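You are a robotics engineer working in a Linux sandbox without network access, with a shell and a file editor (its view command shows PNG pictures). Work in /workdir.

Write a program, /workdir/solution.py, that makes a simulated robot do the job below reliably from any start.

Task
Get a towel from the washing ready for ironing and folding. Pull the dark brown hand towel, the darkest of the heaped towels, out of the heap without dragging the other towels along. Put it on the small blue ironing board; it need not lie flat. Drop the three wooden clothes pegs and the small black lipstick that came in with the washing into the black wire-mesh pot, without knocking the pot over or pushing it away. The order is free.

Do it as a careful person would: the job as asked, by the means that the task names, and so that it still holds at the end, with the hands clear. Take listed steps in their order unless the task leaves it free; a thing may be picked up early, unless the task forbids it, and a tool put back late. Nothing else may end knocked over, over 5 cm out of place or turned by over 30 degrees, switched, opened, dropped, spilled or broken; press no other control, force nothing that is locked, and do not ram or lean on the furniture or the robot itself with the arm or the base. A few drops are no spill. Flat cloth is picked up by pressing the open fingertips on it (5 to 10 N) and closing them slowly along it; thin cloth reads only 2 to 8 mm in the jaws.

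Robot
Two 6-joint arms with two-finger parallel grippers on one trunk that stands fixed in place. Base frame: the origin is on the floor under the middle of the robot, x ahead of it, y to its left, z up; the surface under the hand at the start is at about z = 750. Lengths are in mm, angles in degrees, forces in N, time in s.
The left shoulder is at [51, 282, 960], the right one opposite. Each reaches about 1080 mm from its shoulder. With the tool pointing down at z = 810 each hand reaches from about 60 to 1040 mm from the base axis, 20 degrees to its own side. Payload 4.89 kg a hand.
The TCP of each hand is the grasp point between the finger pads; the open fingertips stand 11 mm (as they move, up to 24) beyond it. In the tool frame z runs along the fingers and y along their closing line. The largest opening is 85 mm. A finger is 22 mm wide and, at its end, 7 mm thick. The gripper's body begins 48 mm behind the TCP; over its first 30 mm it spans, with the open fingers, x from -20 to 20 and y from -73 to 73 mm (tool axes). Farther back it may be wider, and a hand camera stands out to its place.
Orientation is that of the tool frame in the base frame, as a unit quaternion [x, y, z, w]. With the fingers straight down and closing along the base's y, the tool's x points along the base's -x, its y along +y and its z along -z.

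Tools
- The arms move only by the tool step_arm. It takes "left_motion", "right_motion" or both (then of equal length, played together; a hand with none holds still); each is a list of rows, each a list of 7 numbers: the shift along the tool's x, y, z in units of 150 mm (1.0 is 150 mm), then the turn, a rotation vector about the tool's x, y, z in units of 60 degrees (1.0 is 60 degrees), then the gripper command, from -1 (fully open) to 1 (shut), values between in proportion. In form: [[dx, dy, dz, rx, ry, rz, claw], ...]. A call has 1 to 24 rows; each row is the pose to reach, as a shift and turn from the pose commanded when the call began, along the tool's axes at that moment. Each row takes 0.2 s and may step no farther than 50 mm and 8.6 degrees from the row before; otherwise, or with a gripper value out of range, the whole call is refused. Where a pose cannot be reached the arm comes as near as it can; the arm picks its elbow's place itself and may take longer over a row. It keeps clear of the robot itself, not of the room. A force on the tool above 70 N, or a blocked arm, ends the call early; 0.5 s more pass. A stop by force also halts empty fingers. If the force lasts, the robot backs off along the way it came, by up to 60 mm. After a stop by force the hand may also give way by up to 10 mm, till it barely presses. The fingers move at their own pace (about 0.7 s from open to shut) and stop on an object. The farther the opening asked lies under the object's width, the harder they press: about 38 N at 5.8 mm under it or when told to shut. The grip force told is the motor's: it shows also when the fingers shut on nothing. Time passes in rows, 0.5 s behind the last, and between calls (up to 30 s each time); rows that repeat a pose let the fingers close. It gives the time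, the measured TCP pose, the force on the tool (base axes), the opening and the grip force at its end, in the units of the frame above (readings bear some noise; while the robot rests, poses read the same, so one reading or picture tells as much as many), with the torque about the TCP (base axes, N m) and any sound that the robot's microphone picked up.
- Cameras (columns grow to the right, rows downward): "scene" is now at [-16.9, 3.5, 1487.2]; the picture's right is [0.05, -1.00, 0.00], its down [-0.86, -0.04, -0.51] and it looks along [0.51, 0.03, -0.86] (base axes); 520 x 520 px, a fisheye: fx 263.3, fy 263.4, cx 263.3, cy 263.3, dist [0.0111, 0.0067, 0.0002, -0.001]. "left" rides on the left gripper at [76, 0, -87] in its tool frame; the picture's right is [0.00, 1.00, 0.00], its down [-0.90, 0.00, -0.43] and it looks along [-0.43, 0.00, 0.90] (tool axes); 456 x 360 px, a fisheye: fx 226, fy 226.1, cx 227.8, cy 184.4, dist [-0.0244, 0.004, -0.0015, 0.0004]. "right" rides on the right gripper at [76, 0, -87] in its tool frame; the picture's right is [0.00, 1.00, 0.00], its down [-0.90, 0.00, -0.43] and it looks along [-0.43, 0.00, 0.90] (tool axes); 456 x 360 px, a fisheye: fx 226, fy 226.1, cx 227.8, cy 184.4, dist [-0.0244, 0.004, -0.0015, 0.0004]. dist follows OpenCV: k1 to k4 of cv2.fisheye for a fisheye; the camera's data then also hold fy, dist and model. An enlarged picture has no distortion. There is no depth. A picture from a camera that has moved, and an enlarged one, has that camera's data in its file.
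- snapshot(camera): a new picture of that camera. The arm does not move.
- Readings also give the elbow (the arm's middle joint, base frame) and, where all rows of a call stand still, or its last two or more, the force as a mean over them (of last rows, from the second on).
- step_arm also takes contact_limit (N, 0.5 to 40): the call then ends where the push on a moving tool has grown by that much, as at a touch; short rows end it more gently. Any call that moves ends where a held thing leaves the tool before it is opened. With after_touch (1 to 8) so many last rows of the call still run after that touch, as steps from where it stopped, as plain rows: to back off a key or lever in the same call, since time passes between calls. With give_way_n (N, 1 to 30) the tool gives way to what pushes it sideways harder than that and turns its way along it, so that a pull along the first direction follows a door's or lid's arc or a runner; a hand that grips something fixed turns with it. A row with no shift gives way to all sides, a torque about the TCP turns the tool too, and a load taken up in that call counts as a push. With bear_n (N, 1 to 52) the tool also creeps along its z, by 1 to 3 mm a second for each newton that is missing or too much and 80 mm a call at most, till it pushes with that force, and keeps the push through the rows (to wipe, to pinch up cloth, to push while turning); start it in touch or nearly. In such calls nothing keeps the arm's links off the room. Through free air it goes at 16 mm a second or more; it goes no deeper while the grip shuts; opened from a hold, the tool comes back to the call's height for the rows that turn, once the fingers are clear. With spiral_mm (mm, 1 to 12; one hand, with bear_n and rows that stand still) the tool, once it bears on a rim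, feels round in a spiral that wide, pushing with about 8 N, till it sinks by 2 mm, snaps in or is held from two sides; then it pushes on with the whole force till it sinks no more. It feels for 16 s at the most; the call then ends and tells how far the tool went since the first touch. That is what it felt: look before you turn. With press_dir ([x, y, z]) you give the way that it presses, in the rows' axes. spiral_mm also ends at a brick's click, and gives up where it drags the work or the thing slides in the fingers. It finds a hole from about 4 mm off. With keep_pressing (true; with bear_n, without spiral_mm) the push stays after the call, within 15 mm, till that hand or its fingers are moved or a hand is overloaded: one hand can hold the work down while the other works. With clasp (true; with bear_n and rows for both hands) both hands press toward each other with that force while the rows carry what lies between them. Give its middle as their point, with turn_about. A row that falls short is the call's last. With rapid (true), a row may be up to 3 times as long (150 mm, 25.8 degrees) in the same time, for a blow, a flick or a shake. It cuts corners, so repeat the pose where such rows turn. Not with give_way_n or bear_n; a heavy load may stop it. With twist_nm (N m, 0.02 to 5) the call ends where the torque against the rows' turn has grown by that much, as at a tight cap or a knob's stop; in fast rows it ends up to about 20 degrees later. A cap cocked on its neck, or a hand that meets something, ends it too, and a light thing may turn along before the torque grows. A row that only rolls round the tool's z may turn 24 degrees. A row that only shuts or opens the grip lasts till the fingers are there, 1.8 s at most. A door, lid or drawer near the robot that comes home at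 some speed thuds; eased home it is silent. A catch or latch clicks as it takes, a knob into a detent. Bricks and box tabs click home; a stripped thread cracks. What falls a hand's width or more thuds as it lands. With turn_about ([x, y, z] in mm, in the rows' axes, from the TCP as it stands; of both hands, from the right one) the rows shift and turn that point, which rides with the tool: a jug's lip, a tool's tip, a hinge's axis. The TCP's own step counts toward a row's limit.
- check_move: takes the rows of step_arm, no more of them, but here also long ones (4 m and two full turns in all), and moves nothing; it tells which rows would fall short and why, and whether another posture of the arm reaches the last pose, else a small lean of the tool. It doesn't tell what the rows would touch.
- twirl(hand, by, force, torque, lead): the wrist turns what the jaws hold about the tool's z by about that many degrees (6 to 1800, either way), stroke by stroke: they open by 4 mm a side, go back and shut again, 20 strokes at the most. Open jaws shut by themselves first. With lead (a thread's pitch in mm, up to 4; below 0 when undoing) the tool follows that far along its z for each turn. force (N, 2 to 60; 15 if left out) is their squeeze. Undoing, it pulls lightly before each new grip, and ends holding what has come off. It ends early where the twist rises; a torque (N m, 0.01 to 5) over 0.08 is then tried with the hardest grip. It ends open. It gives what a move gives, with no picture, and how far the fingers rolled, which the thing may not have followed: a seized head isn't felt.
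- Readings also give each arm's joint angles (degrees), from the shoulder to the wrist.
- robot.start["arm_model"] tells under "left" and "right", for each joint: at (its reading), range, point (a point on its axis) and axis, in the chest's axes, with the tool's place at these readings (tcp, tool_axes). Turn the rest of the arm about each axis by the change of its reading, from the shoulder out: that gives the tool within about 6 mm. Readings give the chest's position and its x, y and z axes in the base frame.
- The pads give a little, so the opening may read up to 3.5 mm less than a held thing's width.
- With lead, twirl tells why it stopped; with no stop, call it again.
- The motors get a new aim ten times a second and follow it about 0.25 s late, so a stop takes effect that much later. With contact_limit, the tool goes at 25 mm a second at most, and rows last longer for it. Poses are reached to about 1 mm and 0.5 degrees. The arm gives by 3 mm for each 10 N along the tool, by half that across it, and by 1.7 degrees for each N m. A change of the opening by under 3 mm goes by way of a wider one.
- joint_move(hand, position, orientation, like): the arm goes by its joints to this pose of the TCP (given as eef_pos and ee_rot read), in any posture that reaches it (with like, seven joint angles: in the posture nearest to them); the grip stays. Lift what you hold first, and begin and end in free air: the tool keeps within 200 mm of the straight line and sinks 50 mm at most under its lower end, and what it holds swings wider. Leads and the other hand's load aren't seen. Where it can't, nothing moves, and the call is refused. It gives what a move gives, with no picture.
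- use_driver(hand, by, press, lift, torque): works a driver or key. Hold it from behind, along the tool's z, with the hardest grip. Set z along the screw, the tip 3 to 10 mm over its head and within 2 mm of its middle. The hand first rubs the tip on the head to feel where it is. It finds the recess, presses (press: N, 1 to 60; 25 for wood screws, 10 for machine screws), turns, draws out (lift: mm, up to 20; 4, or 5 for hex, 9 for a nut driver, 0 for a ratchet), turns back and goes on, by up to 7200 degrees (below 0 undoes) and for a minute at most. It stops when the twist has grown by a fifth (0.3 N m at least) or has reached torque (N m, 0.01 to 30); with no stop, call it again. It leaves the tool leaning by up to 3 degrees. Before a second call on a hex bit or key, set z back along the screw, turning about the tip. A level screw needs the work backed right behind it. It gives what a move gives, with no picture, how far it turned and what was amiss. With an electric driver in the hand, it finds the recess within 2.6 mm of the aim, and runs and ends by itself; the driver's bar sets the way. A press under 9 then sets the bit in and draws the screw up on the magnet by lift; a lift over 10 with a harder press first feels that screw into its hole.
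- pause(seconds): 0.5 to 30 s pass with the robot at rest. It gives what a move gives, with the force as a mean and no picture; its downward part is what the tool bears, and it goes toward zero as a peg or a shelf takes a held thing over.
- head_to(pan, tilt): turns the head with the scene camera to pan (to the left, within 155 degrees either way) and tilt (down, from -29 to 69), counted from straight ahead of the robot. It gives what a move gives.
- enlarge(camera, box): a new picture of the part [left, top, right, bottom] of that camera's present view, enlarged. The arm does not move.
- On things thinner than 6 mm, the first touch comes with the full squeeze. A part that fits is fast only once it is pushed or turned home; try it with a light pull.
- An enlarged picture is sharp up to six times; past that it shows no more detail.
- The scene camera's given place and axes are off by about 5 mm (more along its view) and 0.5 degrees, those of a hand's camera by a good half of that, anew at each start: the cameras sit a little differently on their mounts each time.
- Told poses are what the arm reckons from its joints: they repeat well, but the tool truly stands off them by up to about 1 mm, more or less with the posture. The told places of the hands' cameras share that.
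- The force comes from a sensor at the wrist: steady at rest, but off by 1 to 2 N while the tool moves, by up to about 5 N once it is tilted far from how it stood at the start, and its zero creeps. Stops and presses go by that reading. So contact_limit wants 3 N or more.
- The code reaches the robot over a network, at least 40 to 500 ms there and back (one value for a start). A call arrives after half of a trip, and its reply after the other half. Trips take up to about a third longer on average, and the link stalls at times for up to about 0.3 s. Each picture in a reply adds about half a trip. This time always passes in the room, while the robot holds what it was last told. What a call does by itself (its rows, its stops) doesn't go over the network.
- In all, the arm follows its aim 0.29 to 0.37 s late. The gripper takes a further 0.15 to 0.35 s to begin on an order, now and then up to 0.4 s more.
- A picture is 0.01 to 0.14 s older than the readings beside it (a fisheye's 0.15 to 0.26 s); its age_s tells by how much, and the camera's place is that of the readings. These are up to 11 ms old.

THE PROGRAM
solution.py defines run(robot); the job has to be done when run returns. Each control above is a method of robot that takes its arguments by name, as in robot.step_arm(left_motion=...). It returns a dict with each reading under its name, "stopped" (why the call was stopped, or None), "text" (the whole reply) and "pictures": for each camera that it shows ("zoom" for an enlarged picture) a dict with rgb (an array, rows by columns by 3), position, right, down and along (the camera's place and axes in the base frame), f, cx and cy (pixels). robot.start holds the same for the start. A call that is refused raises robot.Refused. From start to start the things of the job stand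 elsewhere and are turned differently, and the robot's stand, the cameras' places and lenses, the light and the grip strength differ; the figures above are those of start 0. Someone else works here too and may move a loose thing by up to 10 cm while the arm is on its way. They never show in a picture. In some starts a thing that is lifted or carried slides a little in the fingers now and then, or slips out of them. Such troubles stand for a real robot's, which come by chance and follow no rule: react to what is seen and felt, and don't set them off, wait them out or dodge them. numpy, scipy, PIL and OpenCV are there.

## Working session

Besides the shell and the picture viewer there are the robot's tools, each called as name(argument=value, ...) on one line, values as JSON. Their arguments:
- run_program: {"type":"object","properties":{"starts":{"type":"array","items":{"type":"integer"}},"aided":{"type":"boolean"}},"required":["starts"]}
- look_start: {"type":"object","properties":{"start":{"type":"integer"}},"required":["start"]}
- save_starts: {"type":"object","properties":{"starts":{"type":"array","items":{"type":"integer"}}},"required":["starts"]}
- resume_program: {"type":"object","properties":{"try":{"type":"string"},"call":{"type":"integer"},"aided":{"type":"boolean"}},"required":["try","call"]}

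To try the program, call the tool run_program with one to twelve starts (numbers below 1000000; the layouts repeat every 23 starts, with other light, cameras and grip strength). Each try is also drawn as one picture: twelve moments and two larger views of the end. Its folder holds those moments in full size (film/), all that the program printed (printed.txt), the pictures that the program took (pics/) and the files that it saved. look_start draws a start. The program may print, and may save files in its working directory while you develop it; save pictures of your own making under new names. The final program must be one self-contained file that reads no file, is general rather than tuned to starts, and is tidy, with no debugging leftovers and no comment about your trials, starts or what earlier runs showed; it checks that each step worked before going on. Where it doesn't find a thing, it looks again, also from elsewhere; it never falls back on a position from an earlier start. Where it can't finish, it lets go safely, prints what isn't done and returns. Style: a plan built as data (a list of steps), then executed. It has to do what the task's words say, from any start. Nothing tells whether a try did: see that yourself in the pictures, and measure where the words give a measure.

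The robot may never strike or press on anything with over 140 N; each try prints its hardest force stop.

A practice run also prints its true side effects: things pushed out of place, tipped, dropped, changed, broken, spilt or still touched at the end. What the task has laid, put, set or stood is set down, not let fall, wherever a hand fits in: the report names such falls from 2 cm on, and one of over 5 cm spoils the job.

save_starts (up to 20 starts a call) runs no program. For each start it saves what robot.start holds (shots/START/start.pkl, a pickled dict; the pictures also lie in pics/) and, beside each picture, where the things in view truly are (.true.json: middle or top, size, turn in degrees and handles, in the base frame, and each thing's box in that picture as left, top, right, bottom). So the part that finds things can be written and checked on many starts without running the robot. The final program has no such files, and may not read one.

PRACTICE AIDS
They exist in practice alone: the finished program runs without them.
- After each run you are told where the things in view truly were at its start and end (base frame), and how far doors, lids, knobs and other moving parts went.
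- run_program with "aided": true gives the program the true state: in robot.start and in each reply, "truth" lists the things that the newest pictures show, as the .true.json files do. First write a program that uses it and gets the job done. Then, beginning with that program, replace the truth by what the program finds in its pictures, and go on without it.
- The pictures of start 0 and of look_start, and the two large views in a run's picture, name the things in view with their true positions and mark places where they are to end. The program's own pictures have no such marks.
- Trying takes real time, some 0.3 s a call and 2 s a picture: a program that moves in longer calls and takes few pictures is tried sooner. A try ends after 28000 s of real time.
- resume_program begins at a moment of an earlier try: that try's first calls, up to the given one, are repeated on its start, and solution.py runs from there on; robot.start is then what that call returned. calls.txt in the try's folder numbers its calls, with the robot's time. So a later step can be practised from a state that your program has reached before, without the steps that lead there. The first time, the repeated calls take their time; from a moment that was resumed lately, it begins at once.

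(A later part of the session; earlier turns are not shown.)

View /workdir/v/a.png

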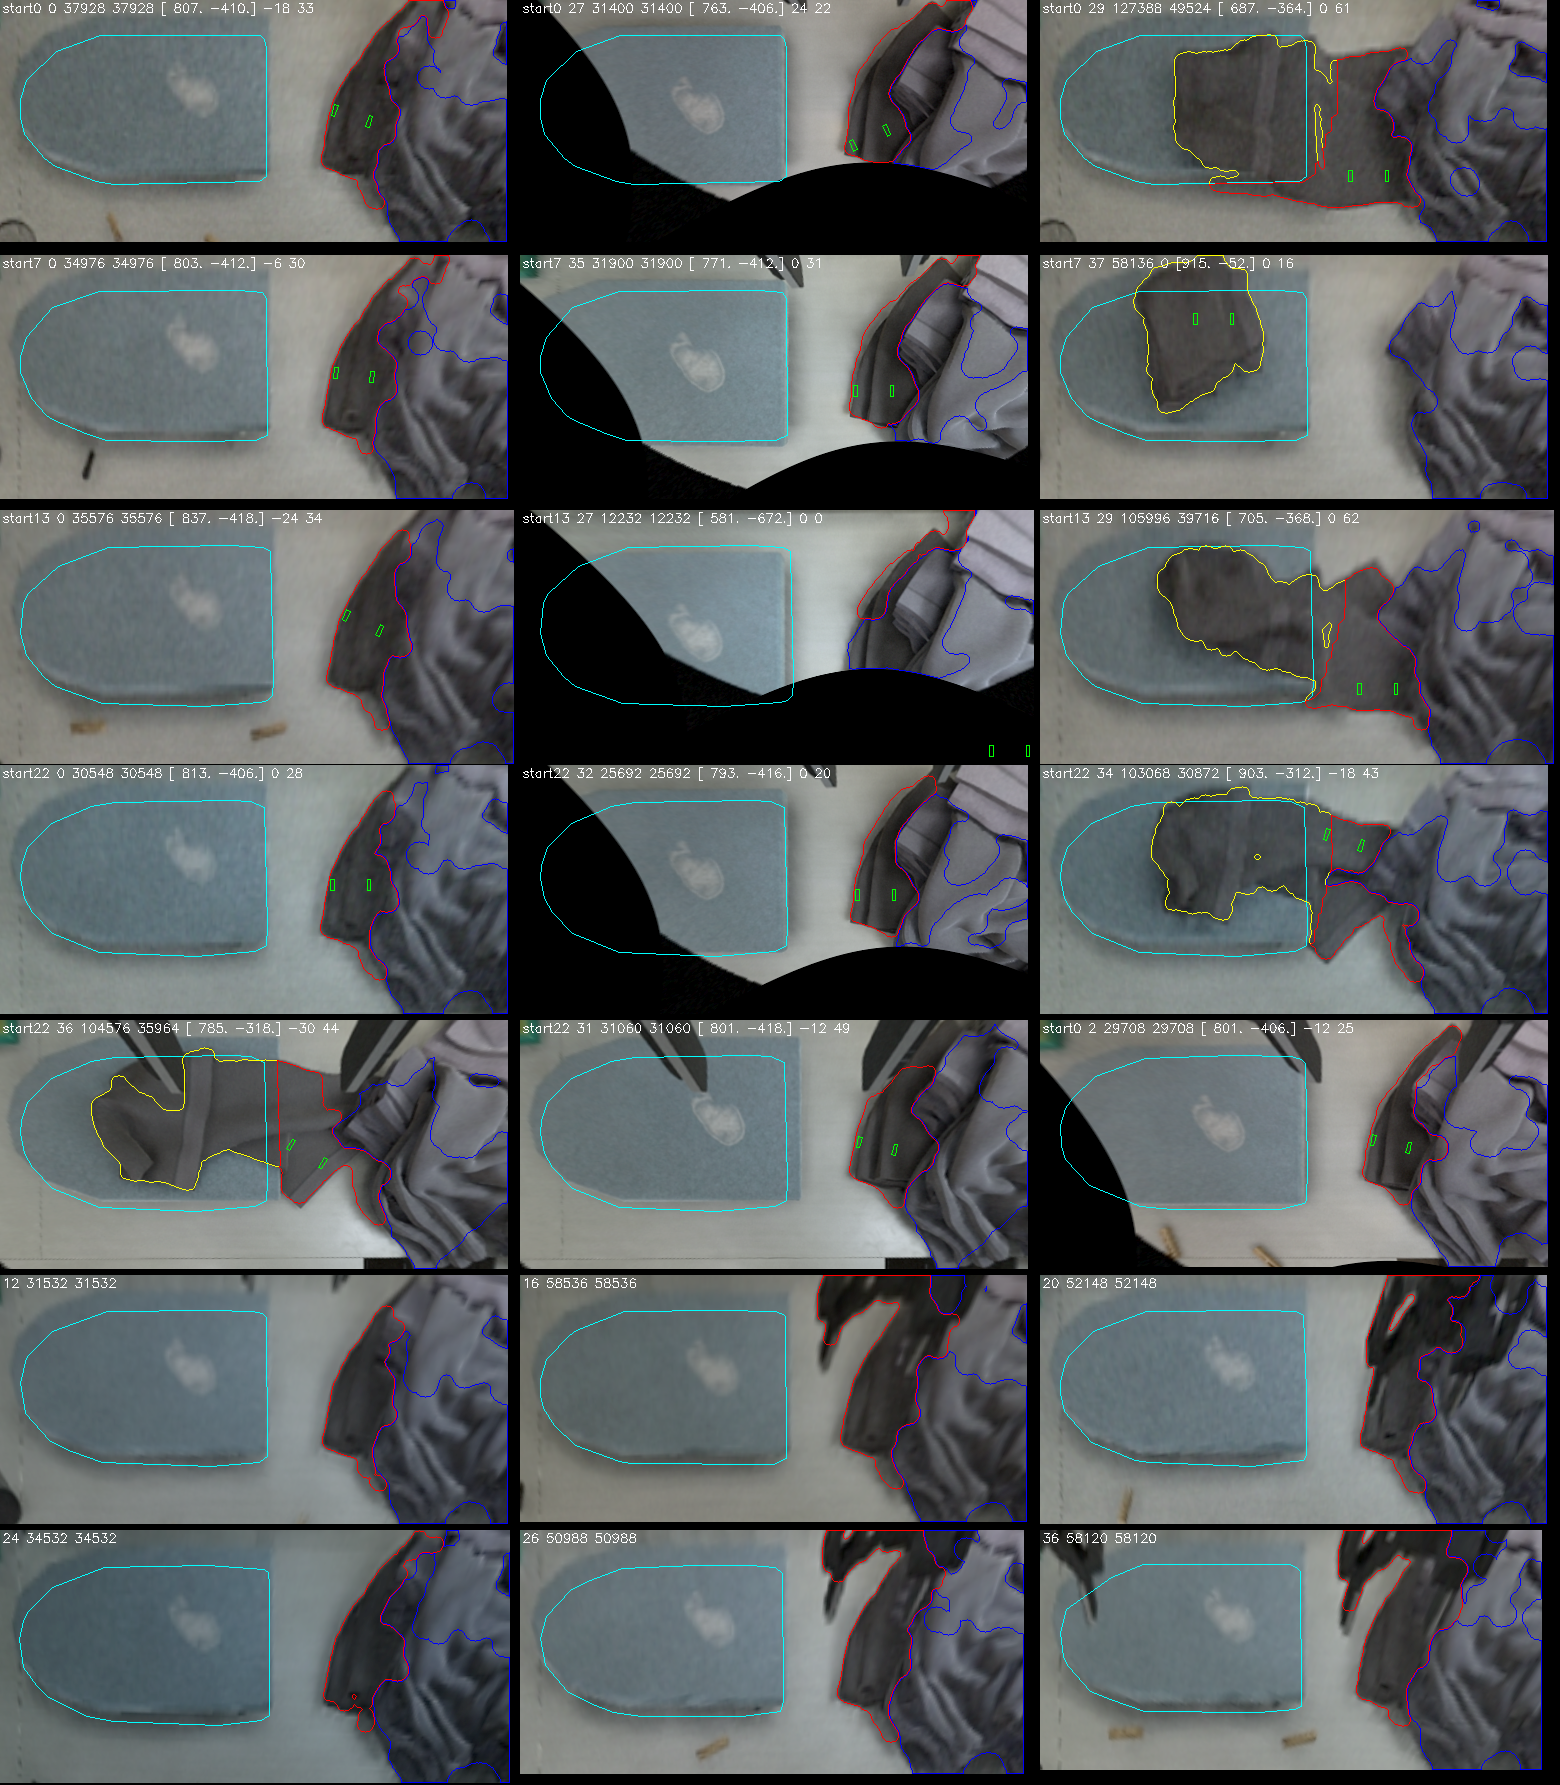

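```bash
cd /workdir && wc dev/main.py dev/tail.py && sed -n 1,420p dev/main.py
```

```text
  970  5304 45490 dev/main.py
   39   248  2498 dev/tail.py
 1009  5552 47988 total
"""Sort the washing: pegs and lipstick into the mesh pot, the dark towel onto the ironing board.

Lengths are in mm, angles in degrees, forces in N; places are in the robot's base frame.
"""
import itertools
import math
from collections import Counter, namedtuple
from contextlib import suppress
from functools import partial

import cv2
import numpy as np
from scipy import ndimage
from scipy.spatial.transform import Rotation

# A pose of the TCP: fingers down, turned by yaw about the vertical, then by tilt about the
# closing line. A positive tilt raises the hand camera, a negative one points the fingers ahead.
Pose = namedtuple("Pose", "xyz yaw tilt")
Kind = namedtuple("Kind", "name length width height")
Thing = namedtuple("Thing", "kind xy angle")
Towels = namedtuple("Towels", "view dark loose others")
Carry = namedtuple("Carry", "hang drift")
Grasp = namedtuple("Grasp", "cost arm thing pose opening")
Step = namedtuple("Step", "goal action done tries essential", defaults=[False])

PEG = Kind("clothes peg", 72.0, 15.0, 10.0)
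LIPSTICK = Kind("lipstick", 56.0, 14.0, 14.0)
WANTED = {PEG: 3, LIPSTICK: 1}

# How far pinched cloth hangs below the TCP, and how far toward the board it is lifted.
WHOLE_TOWEL = Carry(hang=345.0, drift=-20.0)
LOOSE_END = Carry(hang=225.0, drift=90.0)

TABLE_Z = 750.0
BOARD_TOP = TABLE_Z + 50.0
BOARD_SLAB = 18.0
POT_TOP = TABLE_Z + 98.0
POT_RADIUS = 41.0
HEAP_TOP = TABLE_Z + 160.0

TRAVEL_Z = POT_TOP + 72.0   # at this TCP height the hand and a small load pass over the pot
LOOK_Z = BOARD_TOP + 35.0   # the TCP's height for the last look at a small thing
SEARCH_Z = TABLE_Z + 280.0
FULL_OPENING = 85.0
PINCH_OPENING = 66.0
EMPTY_GAP = 1.2
GRIP_DEPTH = 18.0           # from the TCP along the fingers to the middle of a small thing
DROP_YAW, DROP_TILT = -90.0, 55.0
HEAD_TILT = 46.0
PARKED = {"left": Pose(np.array([480.0, 360.0, 1180.0]), 0.0, 0.0),
          "right": Pose(np.array([480.0, -620.0, 1180.0]), 0.0, 0.0)}


class Setback(Exception):
    """A step did not work out and may be tried again."""


# ---------------------------------------------------------------- geometry

def heading(angle):
    return np.array([math.cos(math.radians(angle)), math.sin(math.radians(angle))])


def apart(one, other):
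    """The level distance between two places."""
    return math.hypot(one[0] - other[0], one[1] - other[1])


def around(xy, reach):
    return np.asarray(xy[:2]) - reach, np.asarray(xy[:2]) + reach


def orientation(pose):
    return Rotation.from_euler("ZY", [pose.yaw, 180.0 + pose.tilt], degrees=True)


def at_height(pose, z):
    return pose._replace(xyz=np.append(pose.xyz[:2], z))


def shifted(pose, shift):
    return pose._replace(xyz=pose.xyz + shift)


def alike(one, other):
    """Whether two poses differ, but for their heights, by no more than a small correction."""
    return apart(one.xyz, other.xyz) < 25 and abs(one.yaw - other.yaw) < 35


def between(start, end, count):
    """Evenly spaced poses after start, up to and including end."""
    return [Pose(*(a + (b - a) * (i + 1) / count for a, b in zip(start, end)))
            for i in range(count)]


def bar_coordinates(xy, centre, angle):
    """Distances along and across a bar from its middle."""
    return (xy - centre) @ heading(angle), (xy - centre) @ heading(angle + 90)


def outside(xy, thing):
    """How far points lie outside a small thing's outline (below zero: inside)."""
    along, across = np.abs(bar_coordinates(xy, thing.xy, thing.angle))
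    return np.maximum(along - thing.kind.length / 2, across - thing.kind.width / 2)


def fingertip(opening):
    """How far the fingertips stand beyond the TCP; they advance on an arc as they close."""
    return math.sqrt(57.5 ** 2 - (opening / 2 - 5.5) ** 2) - 33.0


def finger_parts(opening):
    """The corners, in the tool frame, of convex pieces that enclose fingers and palm."""
    y, z = opening / 2, fingertip(opening)
    outlines = [(11.0, [(y, z), (y + 7.5, z), (y + 7.5, z - 38), (y, z - 38)]),
                (9.0, [(y + 7, z - 5), (y + 14, z - 12), (y + 16, z - 42), (y + 7, z - 42)]),
                (20.0, [(y, z - 38), (y + 15, z - 38), (30, -70), (8, -70)]),
                (14.0, [(y + 12, z - 42), (y + 30, z - 45), (70, -66), (70, -90)]),
                (30.0, [(0, -62), (38, -62), (38, -80), (0, -80)])]
    return [np.array([(x, side * a, b) for x in (-half, half) for a, b in outline])
            for half, outline in outlines for side in (-1, 1)]


def hand_points(opening):
    """Points all over the hand and its camera, in the tool frame."""
    camera = np.array(list(itertools.product((38, 98), (-22, 22), (-72, -115))), float)
    points = [(a + (b - a) * share)
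              for part in finger_parts(opening) + [camera]
              for a, b in itertools.combinations(part, 2) for share in (0, 0.5, 1)]
    return np.unique(np.round(points, 1), axis=0)


class Board:
    """The ironing board's outline, seen from above."""

    def __init__(self, outline):
        self.outline = outline
        self.low, self.high = outline.min(axis=0), outline.max(axis=0)
        self.area = cv2.contourArea(outline.astype(np.float32))
        # The middle of the full-width part; the board narrows toward its left end.
        self.middle = (self.low + self.high) / 2 - (0.0, 50.0)

    def distance(self, xy):
        """How far points lie outside the outline (below zero: inside)."""
        edges = np.roll(self.outline, -1, axis=0) - self.outline
        normals = edges[:, ::-1] * (1, -1) / np.linalg.norm(edges, axis=1, keepdims=True)
        return (xy @ normals.T - (normals * self.outline).sum(axis=1)).max(axis=-1)


class Room:
    """The parts of the workplace, told from where the board is first seen."""

    def __init__(self, board):
        self.counter = (board.low - (410.0, 175.0), board.high + (0.0, 300.0))
        self.towel_area = (board.low - (115.0, 480.0), board.high + (70.0, 40.0))
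        self.heap_y = board.low[1] - 300.0      # to the right of this lies the body of the heap
        self.trolley_corner = np.array([board.low[0] - 25.0, board.high[1] + 190.0])

    def trolley_distance(self, xy):
        return np.linalg.norm(np.maximum(self.trolley_corner - xy, 0.0), axis=-1)


# ---------------------------------------------------------------- pictures

def project(picture, points):
    """Pixel places (column, row) of points in the base frame."""
    offset = np.asarray(points, float) - picture["position"]
    x, y, z = (offset @ picture[axis] for axis in ("right", "down", "along"))
    if picture.get("model") == "fisheye":
        radius = np.hypot(x, y) + 1e-9
        angle = np.arctan2(radius, z)
        scale = angle * np.polyval([*picture["dist"][::-1], 1.0], angle ** 2) / radius
    else:
        scale = 1.0 / np.maximum(z, 1e-3)
    return np.stack([picture["cx"] + picture["f"] * x * scale,
                     picture["cy"] + picture.get("fy", picture["f"]) * y * scale], axis=-1)


def masked(picture, solids=()):
    """The picture with a mask "clear" that leaves out these convex solids and the lens's rim."""
    rows, columns = np.indices(picture["rgb"].shape[:2])
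    clear = picture.get("clear", np.ones(rows.shape, np.uint8)).copy()
    if picture.get("model") == "fisheye":
        clear[np.hypot(columns - picture["cx"], rows - picture["cy"]) > 0.97 * picture["f"]] = 0
    for corners in solids:
        outline = cv2.convexHull(np.clip(project(picture, corners), -9999, 9999).astype(np.int32))
        cv2.fillConvexPoly(clear, outline, 0)
        cv2.polylines(clear, [outline], True, 0, 7)
    return {**picture, "clear": clear}


def pot_solid(pot):
    return [(*(pot + (POT_RADIUS + 3) * heading(angle)), z)
            for angle in range(0, 360, 15) for z in (TABLE_Z, POT_TOP)]


def ramp(values, low, high):
    return np.clip((values - low) / (high - low), 0.0, 1.0).astype(np.float32)


class TopView:
    """A picture redrawn on a level plane, with its colours told against the counter's."""

    def __init__(self, picture, z, area, cell, blur):
        self.cell = cell
        x, y = np.meshgrid(*(np.arange(low, high, cell) for low, high in zip(*area)),
                           indexing="ij")
        self.xy = np.dstack([x, y])
        pixels = project(picture, np.dstack([x, y, np.full_like(x, z)])).astype(np.float32)
        self.seen = cv2.remap(picture["clear"], pixels, None, cv2.INTER_NEAREST) > 0
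        rgb = cv2.remap(picture["rgb"].astype(np.float32), pixels, None, cv2.INTER_LINEAR,
                        borderMode=cv2.BORDER_REPLICATE)
        colour = np.log(ndimage.gaussian_filter(rgb, (blur / cell, blur / cell, 0)) + 3.0)
        if self.seen.any():
            # The counter is the brightest large surface.
            shown = colour[self.seen]
            low, high = np.percentile(shown[:, 0], [70, 92], method="nearest")
            colour -= np.median(shown[(shown[:, 0] >= low) & (shown[:, 0] <= high)], axis=0)
        colour[~self.seen] = 0.0
        self.light = colour.mean(axis=2)
        self.warmth = colour[..., 0] - colour[..., 2]
        self.purple = (colour[..., 0] + colour[..., 2]) / 2 - colour[..., 1]

    def disc(self, diameter):
        size = int(diameter / self.cell) | 1
        return cv2.getStructuringElement(cv2.MORPH_ELLIPSE, (size, size))

    def opened(self, mask, diameter):
        """The mask without its parts narrower than diameter."""
        return cv2.morphologyEx(mask.astype(np.uint8), cv2.MORPH_OPEN, self.disc(diameter)) > 0

    def area(self, mask):
        return mask.sum() * self.cell ** 2

    def depth(self, mask):
        """How far each cell lies inside the mask."""
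        return ndimage.distance_transform_edt(np.pad(mask, 1))[1:-1, 1:-1] * self.cell

    def largest(self, mask, least_area):
        """The mask's largest patch, or None if that is too small."""
        labels, count = ndimage.label(mask)
        areas = np.bincount(labels.ravel(), minlength=2)[1:] * self.cell ** 2
        return labels == areas.argmax() + 1 if count and areas.max() >= least_area else None


# ---------------------------------------------------------------- finding things

def find_board(picture):
    """The large blue patch; its top and its underside must both fall within the blue."""
    area = ((450.0, -500.0), (1250.0, 550.0))
    top, under = (TopView(picture, z, area, 2.5, blur=3.0)
                  for z in (BOARD_TOP, BOARD_TOP - BOARD_SLAB))
    blue = [(view.warmth < -0.13) & (view.purple < 0.03) & (view.light > -0.8)
            for view in (top, under)]
    patch = top.largest(top.opened(blue[0] & blue[1], 25), 20000)
    if patch is None:
        return None
    hull = cv2.convexHull(top.xy[patch].astype(np.float32))
    return Board(cv2.approxPolyDP(hull, 3.0, True)[:, 0].astype(float))


def find_pot(picture, area):
    """The middle of the pot: a thin dark ring of the pot's size at the height of its rim."""
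    margin = POT_RADIUS + 8
    view = TopView(picture, POT_TOP - 2, (area[0] - margin, area[1] + margin), 1.5, blur=0.7)
    pad = int(margin / view.cell)
    rows, columns = view.light.shape

    def sample(layer, radius, angle):
        i, j = np.round(radius * heading(angle) / view.cell).astype(int) + pad
        return layer[i:i + rows - 2 * pad, j:j + columns - 2 * pad]

    angles = range(0, 360, 6)
    total = seen = 0.0
    for angle in angles:
        inner, ring, outer = (sample(view.light, POT_RADIUS + gap, angle) for gap in (-10, -2, 4))
        visible = sample(view.seen, POT_RADIUS - 2, angle) & sample(view.seen, margin - 4, angle)
        contrast = 0.7 * ramp(outer - ring, 0.1, 0.6) + 0.3 * ramp(inner - ring, 0.05, 0.4)
        total, seen = total + visible * contrast, seen + visible
    share = seen / len(angles)
    # The less of the ring is in view, the clearer it has to be.
    score = total / len(angles) / np.maximum(share, 0.4) - 0.3 * (1 - share)
    score = ndimage.gaussian_filter(score, 0.7)
    best = np.unravel_index(score.argmax(), score.shape)
    DEBUG['pot'] = (score, best)
    return view.xy[best[0] + pad, best[1] + pad] if score[best] > 0.56 else None


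def fit_bar(thing, xy, evidence):
    """The thing moved and turned onto the evidence near it, and that evidence's length."""
    for _ in range(3):
        along, across = np.abs(bar_coordinates(xy, thing.xy, thing.angle))
        body = (along < thing.kind.length / 2 + 14) & (across < thing.kind.width / 2 + 3)
        points, weights = xy[body], evidence[body] + 1e-6
        spread = np.cov(points.T, aweights=weights)
        angle = math.degrees(math.atan2(2 * spread[0, 1], spread[0, 0] - spread[1, 1])) / 2
        centre = np.average(points, axis=0, weights=weights)
        ends = np.percentile((points[weights >= weights.max() / 2] - centre) @ heading(angle),
                             [1, 99])
        thing = Thing(thing.kind, centre + ends.mean() * heading(angle), angle)
    return thing, ends[1] - ends[0]


def find_bars(view, evidence, kind):
    """Bars of this kind's size that the evidence fills, with bare counter round them."""
    reach = int((kind.length / 2 + 20) / view.cell)
    grid = np.dstack(np.mgrid[-reach:reach + 1, -reach:reach + 1]) * view.cell
    angles = range(0, 180, 10)
    scores = []
    for angle in angles:
        distance = outside(grid, Thing(kind, 0.0, angle))
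        body, border = distance <= 0, (distance > 3) & (distance < 9)
        kernel = body / body.sum() - 0.8 * border / border.sum()
        scores.append(cv2.filter2D(evidence, -1, kernel, borderType=cv2.BORDER_CONSTANT))
    best, score = np.argmax(scores, axis=0), np.max(scores, axis=0)
    bare = view.seen & (view.light > -0.7) & (view.warmth < 0.2)
    things = []
    while score.max() > 0.45:
        cell = np.unravel_index(score.argmax(), score.shape)
        DEBUG['q'] = float(score[cell])
        window = tuple(slice(max(index - reach, 0), index + reach + 1) for index in cell)
        xy = view.xy[window]
        thing, length = fit_bar(Thing(kind, view.xy[cell], angles[best[cell]]), xy,
                                evidence[window])
        distance = outside(xy, thing)
        score[window][distance < kind.width / 2 + 2] = score[cell] = 0.0
        bare_area = view.area(bare[window] & (distance > 5) & (distance < 15))
        bare_share = bare_area / (20 * (kind.length + kind.width + 40))
        DEBUG.setdefault('bars', []).append((kind.name, thing.xy.round(0).tolist(), round(thing.angle), round(DEBUG['q'], 2), round(length), round(bare_share, 2)))
        if 0.72 < length / kind.length < 1.2 and bare_share > 0.62:
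            things.append(thing)
    return things


def find_small_things(picture, area, pot):
    """Pegs (wood-coloured bars) and the lipstick (a black bar) outside the pot."""
    picture = masked(picture, [] if pot is None else [pot_solid(pot)])
    view = TopView(picture, TABLE_Z + 6, area, 1.5, blur=0.8)
    wood = ramp(view.warmth, 0.15, 0.4) * (view.light > -1.3)
    shade = cv2.morphologyEx(view.light, cv2.MORPH_BLACKHAT, view.disc(45))
    black = ramp(shade, 0.45, 0.85) * (view.warmth < 0.35)
    return find_bars(view, wood, PEG) + find_bars(view, black, LIPSTICK)


def find_towels(picture, room, board):
    """Masks of the dark towel, of its part off the board and of the other towels, or None.

    The dark brown towel is no darker than the shadows of the others, but they are bluish or
    mauve. As the light shifts all these hues, it is told against the body of the heap.
    """
    z = TABLE_Z + 20
    view = TopView(picture, z, room.towel_area, 2.0, blur=3.5)
    blue = (view.warmth < -0.13) & (view.purple < 0.0)
    cloth = view.opened((view.light < -0.45) & ~blue, 26)
    smooth = partial(ndimage.gaussian_filter, sigma=9 / view.cell)
    brown = smooth(cloth * (view.warmth - view.purple + 0.07 * view.light))
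    brown /= smooth(cloth.astype(float)) + 1e-6
    heap = cloth & (view.xy[..., 1] < room.heap_y)
    others = np.zeros_like(cloth)
    if view.area(heap) > 3000:
        others = cloth & (brown < np.median(brown[heap]) + 0.05)
        closed = ~view.opened(~others, 44)
        others = ndimage.binary_propagation(closed & heap, mask=closed)
    dark = view.largest(view.opened(cloth & ~others, 30), 5000)
    if dark is None:
        return None
    # Cloth is off the board where the line of sight misses the space that a pile on it fills.
    camera = picture["position"]
    sights = [camera[:2] + (view.xy - camera[:2]) * (camera[2] - level) / (camera[2] - z)
              for level in np.linspace(BOARD_TOP - BOARD_SLAB, BOARD_TOP + 90, 5)]
    loose = dark & (np.min([board.distance(xy) for xy in sights], axis=0) > 12)
    return Towels(view, dark, loose, others)


def finger_offset(picture, tcp, rotation, opening):
    """How far the hand camera truly stands off its told place along the closing line.

    The fingers are mirror images, so their axis of symmetry in the picture marks the tool's.
    """
    tip = tcp + rotation.apply([11.0, 0.0, fingertip(opening) - 12])
    (column, row), (edge, _) = project(picture, [tip, tip + rotation.apply([0, opening / 2, 0])])
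    band = np.log(picture["rgb"][int(row) - 10:int(row) + 10].mean(axis=(0, 2)) + 3.0)
    span = np.arange(edge - column - 6, edge - column + 36)
    shifts = np.arange(-16.0, 16.0, 0.25)
    right, left = (np.interp(column + shifts[:, None] + side * span, np.arange(len(band)), band)
                   for side in (1, -1))
    shift = shifts[np.abs(right - left).sum(axis=1).argmin()]
    return -shift * opening / 2 / (edge - column)


# ---------------------------------------------------------------- choosing how to grip

def crowding(distances, wanted):
    """A cost that is nought with the wanted clearance and one at a touch."""
    return max(0.0, 1.0 - np.min(distances, initial=wanted) / wanted) ** 2


def grasp_options(thing, neighbours, pot, board):
    """Ways to take a small thing across its width, as (cost, pose, opening).

    The hand may be skewed, leaned or set off the middle to keep clear of what is near.
    """
    for opening in (36.0, 25.0, 46.0):
        hand = hand_points(opening)
        for turn, skew, tilt in itertools.product((0, 180), (0, -15, 15, -30, 30), (0, -12, -24)):
            pose = Pose(np.zeros(3), thing.angle + turn + skew, tilt)
            points = orientation(pose).apply(hand)
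            heights = points[:, 2] - points[:, 2].min() + TABLE_Z
            lowest = heights < TABLE_Z + 4.9
            for along, across in itertools.product((0, -14, 14), (0.0, -2.5, 2.5)):
                xy = (thing.xy + along * heading(thing.angle) + across * heading(thing.angle + 90)
                      - points[lowest, :2].mean(axis=0))
                places = xy + points[:, :2]
                to_thing = outside(places[lowest], thing)
                to_pot = np.linalg.norm(places[heights < POT_TOP + 8] - pot, axis=1) - POT_RADIUS
                to_board = board.distance(places[heights < BOARD_TOP + 6])
                if to_pot.min() < 6 or to_thing.min() < 1.5 or to_board.min() < -15:
                    continue
                cost = (4 * crowding(to_pot, 28) + 2 * crowding(to_board, 25)
                        + 2 * crowding(to_thing, 6)
```

```bash
cd /workdir && sed -n 420,900p dev/main.py
```

```text
                        + 2 * crowding(to_thing, 6)
                        + 2 * sum(crowding(outside(places[lowest], other), 6)
                                  for other in neighbours)
                        + (skew / 32) ** 2 + (tilt / 28) ** 2 + abs(along) / 70
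                        + abs(across) / 50 + abs(opening - 36) / 200)
                yield cost, pose._replace(xyz=np.append(xy, TABLE_Z - points[:, 2].min())), opening


def choose_pinch(towels, board, by_edge):
    """The place and yaw at which the open fingers come down on the dark towel alone.

    A folded towel comes along in one piece when one finger stands on its lowest layer, just
    inside the edge; otherwise the fingers go well inside the part that lies farthest off the board.
    """
    view, to_board = towels.view, board.distance(towels.view.xy)
    room = np.minimum.reduce([view.depth(towels.dark), view.depth(~towels.others) - 12,
                              np.abs(to_board) - 12])
    bare = view.seen & ~towels.dark & ~towels.others
    off_edge = np.where(room > 0, np.abs(view.depth(~bare) - 9), 99.0)

    def under_finger(layer, side, yaw, beyond):
        tips = [side * (PINCH_OPENING / 2 + 4) * heading(yaw + 90) + along * heading(yaw)
                for along in (-14, 14)]
        return [ndimage.shift(layer, -tip / view.cell, order=1, cval=beyond) for tip in tips]

    choices = []
    for yaw in range(-30, 31, 6):
        if by_edge:
            score = (np.min(under_finger(room, -1, yaw, -99), axis=0)
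                     - 2 * np.max(under_finger(off_edge, 1, yaw, 99), axis=0))
        else:
            least = np.min([under_finger(room, side, yaw, -99) for side in (-1, 0, 1)], axis=(0, 1))
            score = np.minimum(least, 30) + (least > 8) * np.clip(to_board, -150, 150) / 4
        best = np.unravel_index(score.argmax(), score.shape)
        choices.append((score[best] - abs(yaw) / 10, tuple(view.xy[best]), yaw))
    score, xy, yaw = max(choices)
    DEBUG['pinch'] = score
    if by_edge and score < 5:
        return choose_pinch(towels, board, by_edge=False)
    return np.array(xy), yaw


# ---------------------------------------------------------------- the robot

class Rig:
    """The robot with its latest readings and its scene camera."""

    def __init__(self, robot):
        self.robot = robot
        self.readings = dict(robot.start)

    def call(self, control, **arguments):
        try:
            reply = getattr(self.robot, control)(**arguments)
        except self.robot.Refused as refusal:
            raise Setback(f"the robot refused: {refusal}") from refusal
        self.readings.update(reply)
        return reply

    def snapshot(self, camera):
        return masked(self.call("snapshot", camera=camera)["pictures"][camera])

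    def enlarge(self, picture, area):
        """The part of the scene picture that shows this area of the counter, enlarged."""
        pixels = project(picture, [(x, y, TABLE_Z) for x, y in itertools.product(*zip(*area))])
        box = np.clip([pixels.min(axis=0), pixels.max(axis=0)], 0, picture["rgb"].shape[1::-1])
        reply = self.call("enlarge", camera="scene", box=box.astype(int).ravel().tolist())
        return masked(reply["pictures"]["zoom"])


class Arm:
    """One arm with its gripper and its hand camera."""

    def __init__(self, rig, name):
        self.rig, self.name = rig, name
        self.model = {key: np.array(value, float)
                      for key, value in rig.readings["arm_model"][name].items()}
        self.chest = np.array(rig.readings["chest position"], float)
        self.shoulder = self.chest + self.model["point"][0]
        self.opening = FULL_OPENING
        self.source = None          # while the hand holds something: the pose it took it in
        self.camera_offsets = []

    def reading(self, name):
        return np.array(self.rig.readings[f"{self.name}_{name}"], float)

    @property
    def rotation(self):
        return Rotation.from_quat(self.reading("ee_rot"))

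    @property
    def pose(self):
        """The measured pose; the first and last joints tell which whole turn its yaw is in."""
        axes, angles = self.rotation.as_matrix(), self.reading("joint angles")
        yaw = math.degrees(math.atan2(-axes[0, 1], axes[1, 1]))
        return Pose(self.reading("eef_pos"), yaw + 360 * round((angles[6] - angles[0] - yaw) / 360),
                    math.degrees(math.atan2(axes[2, 0], -axes[2, 2])))

    @property
    def holding(self):
        return self.source is not None and self.reading("finger_gap") > EMPTY_GAP

    def bearing(self, xy):
        return math.degrees(math.atan2(xy[1] - self.shoulder[1], xy[0] - self.shoulder[0]))

    def chain(self, angles):
        """The joints' places and axes, and the tool's place and axes, at these joint angles."""
        turn, shift, places, axes = np.eye(3), self.chest, [], []
        for point, axis, change in zip(self.model["point"], self.model["axis"],
                                       np.radians(angles - self.model["at"])):
            places.append(turn @ point + shift)
            axes.append(turn @ axis)
            step = cv2.Rodrigues(axes[-1] * change)[0]
            turn, shift = step @ turn, step @ (shift - places[-1]) + places[-1]
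        return (np.array(places), np.array(axes),
                turn @ self.model["tcp"] + shift, turn @ self.model["tool_axes"].T)

    def joint_places(self, goal):
        """Where the joints come to lie at this pose; None if it is not well within reach."""
        angles, (low, high) = self.reading("joint angles"), self.model["range"].T
        margin = np.minimum(14.0, (high - low) / 2)
        for pose in between(self.pose, goal, 16) + [goal] * 10:
            places, axes, tcp, turn = self.chain(angles)
            twist = cv2.Rodrigues(orientation(pose).as_matrix() @ turn.T)[0].ravel()
            error = np.append(pose.xyz - tcp, 300 * twist)
            effect = np.hstack([np.cross(axes, tcp - places), 300 * axes])
            change = np.linalg.solve(effect @ effect.T + 200 * np.eye(len(angles)), effect @ error)
            angles = np.clip(angles + np.degrees(change).clip(-25, 25), low + margin, high - margin)
        return places if np.linalg.norm(error) < 2 else None

    def reaching(self, xy, z, yaw=None):
        """The pose at this place with the fingers pointing ahead no more than the reach needs."""
        for tilt in range(0, -61, -5):
            pose = Pose(np.append(xy, z), self.bearing(xy) if yaw is None else yaw, tilt)
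            if self.joint_places(pose) is not None:
                return pose
        raise Setback(f"the {self.name} arm does not reach {np.round(xy)}")

    def play(self, rows, **options):
        """Send rows of (shift, turn, opening); returns why the robot stopped, or None."""
        motion = [[*(shift / 150).tolist(), *(turn / 60).tolist(), 1 - 2 * opening / FULL_OPENING]
                  for shift, turn, opening in rows]
        return self.rig.call("step_arm", **{f"{self.name}_motion": motion}, **options)["stopped"]

    def move(self, *way, stride=40.0, **options):
        """Move through these poses in straight lines; returns why the robot stopped, or None."""
        poses, last = [], self.pose
        for goal in way:
            strides = max(np.linalg.norm(goal.xyz - last.xyz) / stride,
                          math.hypot(goal.yaw - last.yaw, goal.tilt - last.tilt) / 7)
            poses += between(last, goal, math.ceil(strides))
            last = goal
        poses.append(last)
        for first in range(0, len(poses), 16):
            here, to_tool = self.reading("eef_pos"), self.rotation.inv()
            stopped = self.play([(to_tool.apply(pose.xyz - here),
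                                  (to_tool * orientation(pose)).as_rotvec(degrees=True),
                                  self.opening) for pose in poses[first:first + 16]], **options)
            if stopped:
                return stopped
        return None

    def go(self, *way, **options):
        """Move, and make sure that the hand has arrived with whatever it held."""
        stopped = self.move(*way, **options)
        if self.source is not None and not self.holding:
            raise Setback("it slipped out of the fingers")
        if stopped or np.linalg.norm(self.pose.xyz - way[-1].xyz) > 10:
            raise Setback(f"the {self.name} hand did not get there ({stopped or 'fell short'})")

    def travel(self, goal):
        """Go to a pose by way of a height that clears the pot."""
        self.go(*(at_height(pose, max(pose.xyz[2], TRAVEL_Z)) for pose in (self.pose, goal)), goal)

    def lower(self, goal, stride):
        """Move toward a pose until the hand touches something; returns whether it did."""
        return self.move(goal, stride=stride, contact_limit=4) is not None

    def grip(self, *openings, **options):
        """Take the fingers through these openings with the hand at rest."""
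        self.opening = float(openings[-1])
        self.play([(np.zeros(3), np.zeros(3), float(opening)) for opening in openings], **options)

    def release(self, opening):
        self.source = None
        self.grip(opening)

    def put_back(self):
        """Set down what the hand holds where it was taken, and open the fingers."""
        if self.holding:
            height = max(self.pose.xyz[2], TRAVEL_Z)
            self.move(at_height(self.pose, height), at_height(self.source, height),
                      at_height(self.source, TRAVEL_Z))
            self.lower(self.source, stride=5)
        if self.opening == 0:
            self.release(max(36.0, self.reading("finger_gap") + 16))

    def park(self):
        """Take the hand out of the scene camera's view of the counter."""
        if np.linalg.norm(self.pose.xyz - PARKED[self.name].xyz) > 10:
            self.travel(PARKED[self.name])

    def look(self):
        """A picture of the hand camera, with its place corrected and the fingers masked."""
        picture = self.rig.snapshot(self.name)
        tcp, rotation, gap = self.reading("eef_pos"), self.rotation, self.reading("finger_gap")
        if self.source is None and gap > 20:
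            self.camera_offsets.append(finger_offset(picture, tcp, rotation, gap))
        if self.camera_offsets:
            correction = rotation.apply([0.0, np.median(self.camera_offsets), 0.0])
            picture["position"] = picture["position"] + correction
        parts = finger_parts(gap)
        if self.holding:
            parts.append(list(itertools.product((-50, 50), (-gap / 2, gap / 2), (10, 26))))
        return masked(picture, [tcp + rotation.apply(part) for part in parts])


# ---------------------------------------------------------------- the job

class Job:
    """What is known of the scene, and the actions that change it."""

    def __init__(self, robot):
        self.rig = Rig(robot)
        self.left, self.right = self.arms = Arm(self.rig, "left"), Arm(self.rig, "right")
        self.room = self.board = self.pot = self.towels = None
        self.things = []            # the small things seen outside the pot
        self.mirages = []           # what the scene camera showed and a closer look did not
        self.tried = []             # the grasps that have not led to the pot
        self.dropped = Counter()
        self.clear_round_pot = False

    # Looking

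    def survey(self):
        """Take the hands out of the way and see where everything is."""
        self.park()
        picture = self.see_board()
        self.towels = self.find_towels(picture)
        picture = self.rig.enlarge(picture, self.room.counter)
        self.pot = find_pot(picture, self.room.counter)
        self.things = [thing for thing in self.small_things(picture, self.room.counter)
                       if all(apart(thing.xy, mirage.xy) > 15 for mirage in self.mirages)]

    def see_board(self):
        """A scene picture; the board's outline is taken from it unless something covers it."""
        for pan in (0.0, -20.0, 20.0):
            if self.board is None:
                self.rig.call("head_to", pan=pan, tilt=HEAD_TILT)
            picture = self.rig.snapshot("scene")
            board = find_board(picture)
            if self.board is None and board is not None:
                self.room, self.board = Room(board), board
            if self.board is not None:
                if board is not None and abs(board.area / self.board.area - 1) < 0.05:
                    self.board = board
                return picture
        raise Setback("the ironing board is not to be seen")

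    def small_things(self, picture, area):
        """The small things in a picture, but for the trolley's castors and the board's shadow."""
        return [thing for thing in find_small_things(picture, area, self.pot)
                if self.room.trolley_distance(thing.xy) > 50 and self.board.distance(thing.xy) > 5]

    def find_towels(self, picture, area=None):
        return find_towels(picture, self.room, self.board)

    def can_take(self, arm, pose):
        """Whether the arm reaches this pose with its wrist and hand clear of the trolley."""
        joints = arm.joint_places(pose)
        if joints is None:
            return False
        hand = pose.xyz + orientation(pose).apply(hand_points(FULL_OPENING))
        return (self.room.trolley_distance(joints[:, :2]).min() > 85
                and self.room.trolley_distance(hand[:, :2]).min() > 25)

    def search(self, arm, area, find, name):
        """Look with a hand camera from several places over the area until find succeeds."""
        low, high = area
        for x, y in itertools.product(np.linspace(low[0] + 200, high[0] - 220, 2),
                                      np.linspace(high[1] - 220, low[1] + 200, 3)):
            pose = Pose(np.array([x, y, SEARCH_Z]), 0.0, 0.0)
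            if self.can_take(arm, pose):
                arm.opening = FULL_OPENING
                arm.travel(pose)
                found = find(arm.look(), area)
                if found is not None:
                    return found
        raise Setback(f"no {name} is to be seen")

    def locate_pot(self):
        if self.pot is None:
            self.pot = self.search(self.left, self.room.counter, find_pot, "pot")

    # The small things

    def stow(self, kind):
        """Take the handiest thing of this kind to the pot."""
        def of_kind(things):
            return [thing for thing in things if thing.kind == kind] or None

        self.locate_pot()
        self.take_to_pot(of_kind(self.things) or self.search(
            self.left, self.room.counter,
            lambda picture, area: of_kind(self.small_things(picture, area)), kind.name))
        self.survey()

    def stowed(self, kind, number):
        """Whether so many were dropped into the pot, and no more than the rest lie outside."""
        lying = sum(thing.kind == kind for thing in self.things)
        return min(self.dropped[kind], WANTED[kind] - lying) >= number

    def inspect_pot(self):
        """Look from above at the counter behind the pot, which is hidden from the head."""
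        self.locate_pot()
        # With the fingers on the robot's side of the camera, they hide nothing behind the pot.
        views = [Pose(np.append(self.pot - 60 * heading(yaw + 180), SEARCH_Z), yaw, 0.0)
                 for yaw in (0.0, 45.0, 90.0, 135.0, -90.0)]
        view = next((pose for pose in views if self.can_take(self.left, pose)), None)
        if view is None:
            raise Setback("the hand cannot get above the pot")
        self.left.opening = FULL_OPENING
        self.left.travel(view)
        strays = self.small_things(self.left.look(), around(self.pot, 220))
        self.clear_round_pot = not strays
        if strays:
            self.take_to_pot(strays)
            self.survey()

    def take_to_pot(self, things):
        grasp = self.close_in(self.plan_grasp(things, self.arms))
        self.tried.append(grasp)
        self.pick_up(grasp)
        self.drop_in_pot(grasp)
        self.tried.pop()

    def plan_grasp(self, things, arms):
        """The safest grasp of any of these things, by the first of the arms that has one."""
        options = []
        for thing in things:
            neighbours = [other for other in self.things if 8 < apart(other.xy, thing.xy) < 130]
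            options += [(thing, *option)
                        for option in grasp_options(thing, neighbours, self.pot, self.board)]
        for arm in arms:
            grasps, present = [], arm.pose
            for thing, cost, pose, opening in options:
                bearing = arm.bearing(pose.xyz)
                pose = pose._replace(yaw=(pose.yaw - bearing + 180) % 360 - 180 + bearing)
                cost += abs(pose.yaw - present.yaw) / 900
                cost += 1.5 * sum(alike(pose, grasp.pose) for grasp in self.tried)
                grasps.append(Grasp(cost, arm, thing, pose, opening))
            barred = set()
            for grasp in sorted(grasps, key=lambda grasp: grasp.cost):
                posture = (id(grasp.thing), grasp.pose.yaw, grasp.pose.tilt)
                if posture not in barred and all(
                        self.can_take(arm, pose)
                        for pose in (grasp.pose, at_height(grasp.pose, TRAVEL_Z))):
                    return grasp
                barred.add(posture)
        raise Setback("no hand has a safe way to grip it")

    def close_in(self, grasp):
        """Come down over the thing by stages, and plan the grasp anew from each picture."""
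        arm = grasp.arm
        for other in self.arms:
            if other is not arm:
                other.park()
        for height in (TRAVEL_Z, LOOK_Z, LOOK_Z, LOOK_Z):
            arm.opening = grasp.opening
            arm.travel(at_height(grasp.pose, height))
            picture = arm.look()
            pot = find_pot(picture, around(self.pot, 120))
            self.pot = self.pot if pot is None else pot
            self.things = self.small_things(picture, around(grasp.thing.xy, 190))
            same = [thing for thing in self.things if thing.kind == grasp.thing.kind]
            if not same:
                self.mirages.append(grasp.thing)
                self.tried.append(grasp)
                raise Setback("it is not where it was seen")
            grasp = self.plan_grasp([min(same, key=lambda one: apart(one.xy, grasp.thing.xy))],
                                    [arm])
            if height == LOOK_Z and alike(grasp.pose, arm.pose):
                return grasp
        raise Setback("it does not stay in one place")

    def pick_up(self, grasp):
        """Feel for the counter with the fingers astride the thing, shut them and lift."""
        arm, pose, width = grasp.arm, grasp.pose, grasp.thing.kind.width
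        arm.opening = grasp.opening
        arm.go(at_height(pose, LOOK_Z))
        touched = (arm.lower(shifted(pose, (0, 0, 18)), stride=5)
                   or arm.lower(shifted(pose, (0, 0, -8)), stride=2.5))
        if not touched or arm.pose.xyz[2] > pose.xyz[2] + 5:
            raise Setback("the fingers did not come down on the counter beside it")
        arm.go(shifted(arm.pose, (0, 0, fingertip(width) - fingertip(grasp.opening) + 0.8)))
        arm.grip(0)
        if not 0.35 * width < arm.reading("finger_gap") < 1.5 * width:
            raise Setback("the fingers did not shut on it")
        arm.source = arm.pose
        arm.go(shifted(arm.pose, (0, 0, 30)), stride=10)

    def drop_pose(self, grasp):
        """The pose that holds the thing steeply in the pot's mouth, the fingers over the rim."""
        turn = orientation(Pose(None, DROP_YAW, DROP_TILT))
        along = (grasp.pose.xyz[:2] - grasp.thing.xy) @ heading(grasp.pose.yaw)
        along += GRIP_DEPTH * math.sin(math.radians(-grasp.pose.tilt))
        xy = self.pot + 3 * heading(DROP_YAW) - turn.apply([along, 0, GRIP_DEPTH])[:2]
        z = POT_TOP + 5 - turn.apply([0, 0, GRIP_DEPTH])[2]
        return Pose(np.append(xy, z), DROP_YAW, DROP_TILT)

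    def drop_in_pot(self, grasp):
        """Find the pot's rim with the hand camera, lower the thing into it and let go."""
        arm = grasp.arm
        above, aside = np.array([0, 0, 60.0]), np.append(65 * heading(DROP_YAW), 60.0)
        for _ in range(4):
            arm.travel(shifted(self.drop_pose(grasp), aside))
            if self.correct_pot(arm) > 30:
                continue
            arm.go(shifted(self.drop_pose(grasp), above))
            arm.lower(self.drop_pose(grasp), stride=10)
            if arm.pose.xyz[2] > self.drop_pose(grasp).xyz[2] + 15:
                raise Setback("it does not go into the pot")
            if self.correct_pot(arm) < 8:
                arm.release(34.0)
                self.dropped[grasp.thing.kind] += 1
                arm.go(shifted(arm.pose, np.append(30 * heading(DROP_YAW), 75.0)))
                return
        raise Setback("the pot does not stay in one place")

    def correct_pot(self, arm):
        """Find the pot anew with the hand camera; returns how far off it was."""
        pot = find_pot(arm.look(), around(self.pot, 130))
        if pot is None:
            raise Setback("the pot is not where it was seen")
        error, self.pot = apart(pot, self.pot), pot
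        return error

    # The towel

    def move_towel(self):
        """Put the dark towel on the board or, if part of it is there, the end that is not."""
        arm = self.right
        self.left.park()
        towels = self.towels or self.search(arm, self.room.towel_area, self.find_towels, "towel")
        partly_laid = towels.view.area(towels.dark & ~towels.loose) > 10000
        carry = LOOSE_END if partly_laid else WHOLE_TOWEL
        part = towels.loose if towels.loose.any() else towels.dark
        self.pinch_towel(arm, towels.view.xy[part].mean(axis=0), by_edge=not partly_laid)
        self.draw_towel_out(arm, carry)
        self.see_board()
        self.lay_towel(arm, carry)
        self.survey()

    def towel_on_board(self):
        if self.towels is None:
            return False
        view, dark, loose, _ = self.towels
        return view.area(dark) > 15000 and view.area(loose) < 4000

    def toward_board(self, xy):
        return (self.board.middle - xy) / max(apart(self.board.middle, xy), 1.0)

    def pinch_towel(self, arm, xy, by_edge):
        """Look at the towel from above, press the open fingertips on it and close them slowly."""
        arm.opening = PINCH_OPENING
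        arm.travel(arm.reaching(xy - 35 * heading(arm.bearing(xy)), HEAP_TOP + 90))
        towels = self.find_towels(arm.look())
        if towels is None:
            raise Setback("the dark towel is not where it was seen")
        xy, yaw = choose_pinch(towels, self.board, by_edge)
        pose = arm.reaching(xy, HEAP_TOP, yaw)
        arm.go(at_height(pose, HEAP_TOP + 20), pose)
        if not arm.lower(at_height(pose, TABLE_Z + 5), stride=5):
            raise Setback("the fingers met no cloth")
        arm.grip(PINCH_OPENING, *np.linspace(PINCH_OPENING, 0, 11), 0, 0, 0, bear_n=7)
        arm.source = arm.pose
        if not arm.holding:
            raise Setback("the fingers caught no cloth")

    def draw_towel_out(self, arm, carry):
        """Pull upward, so that the towels lying on it roll back instead of coming along."""
```

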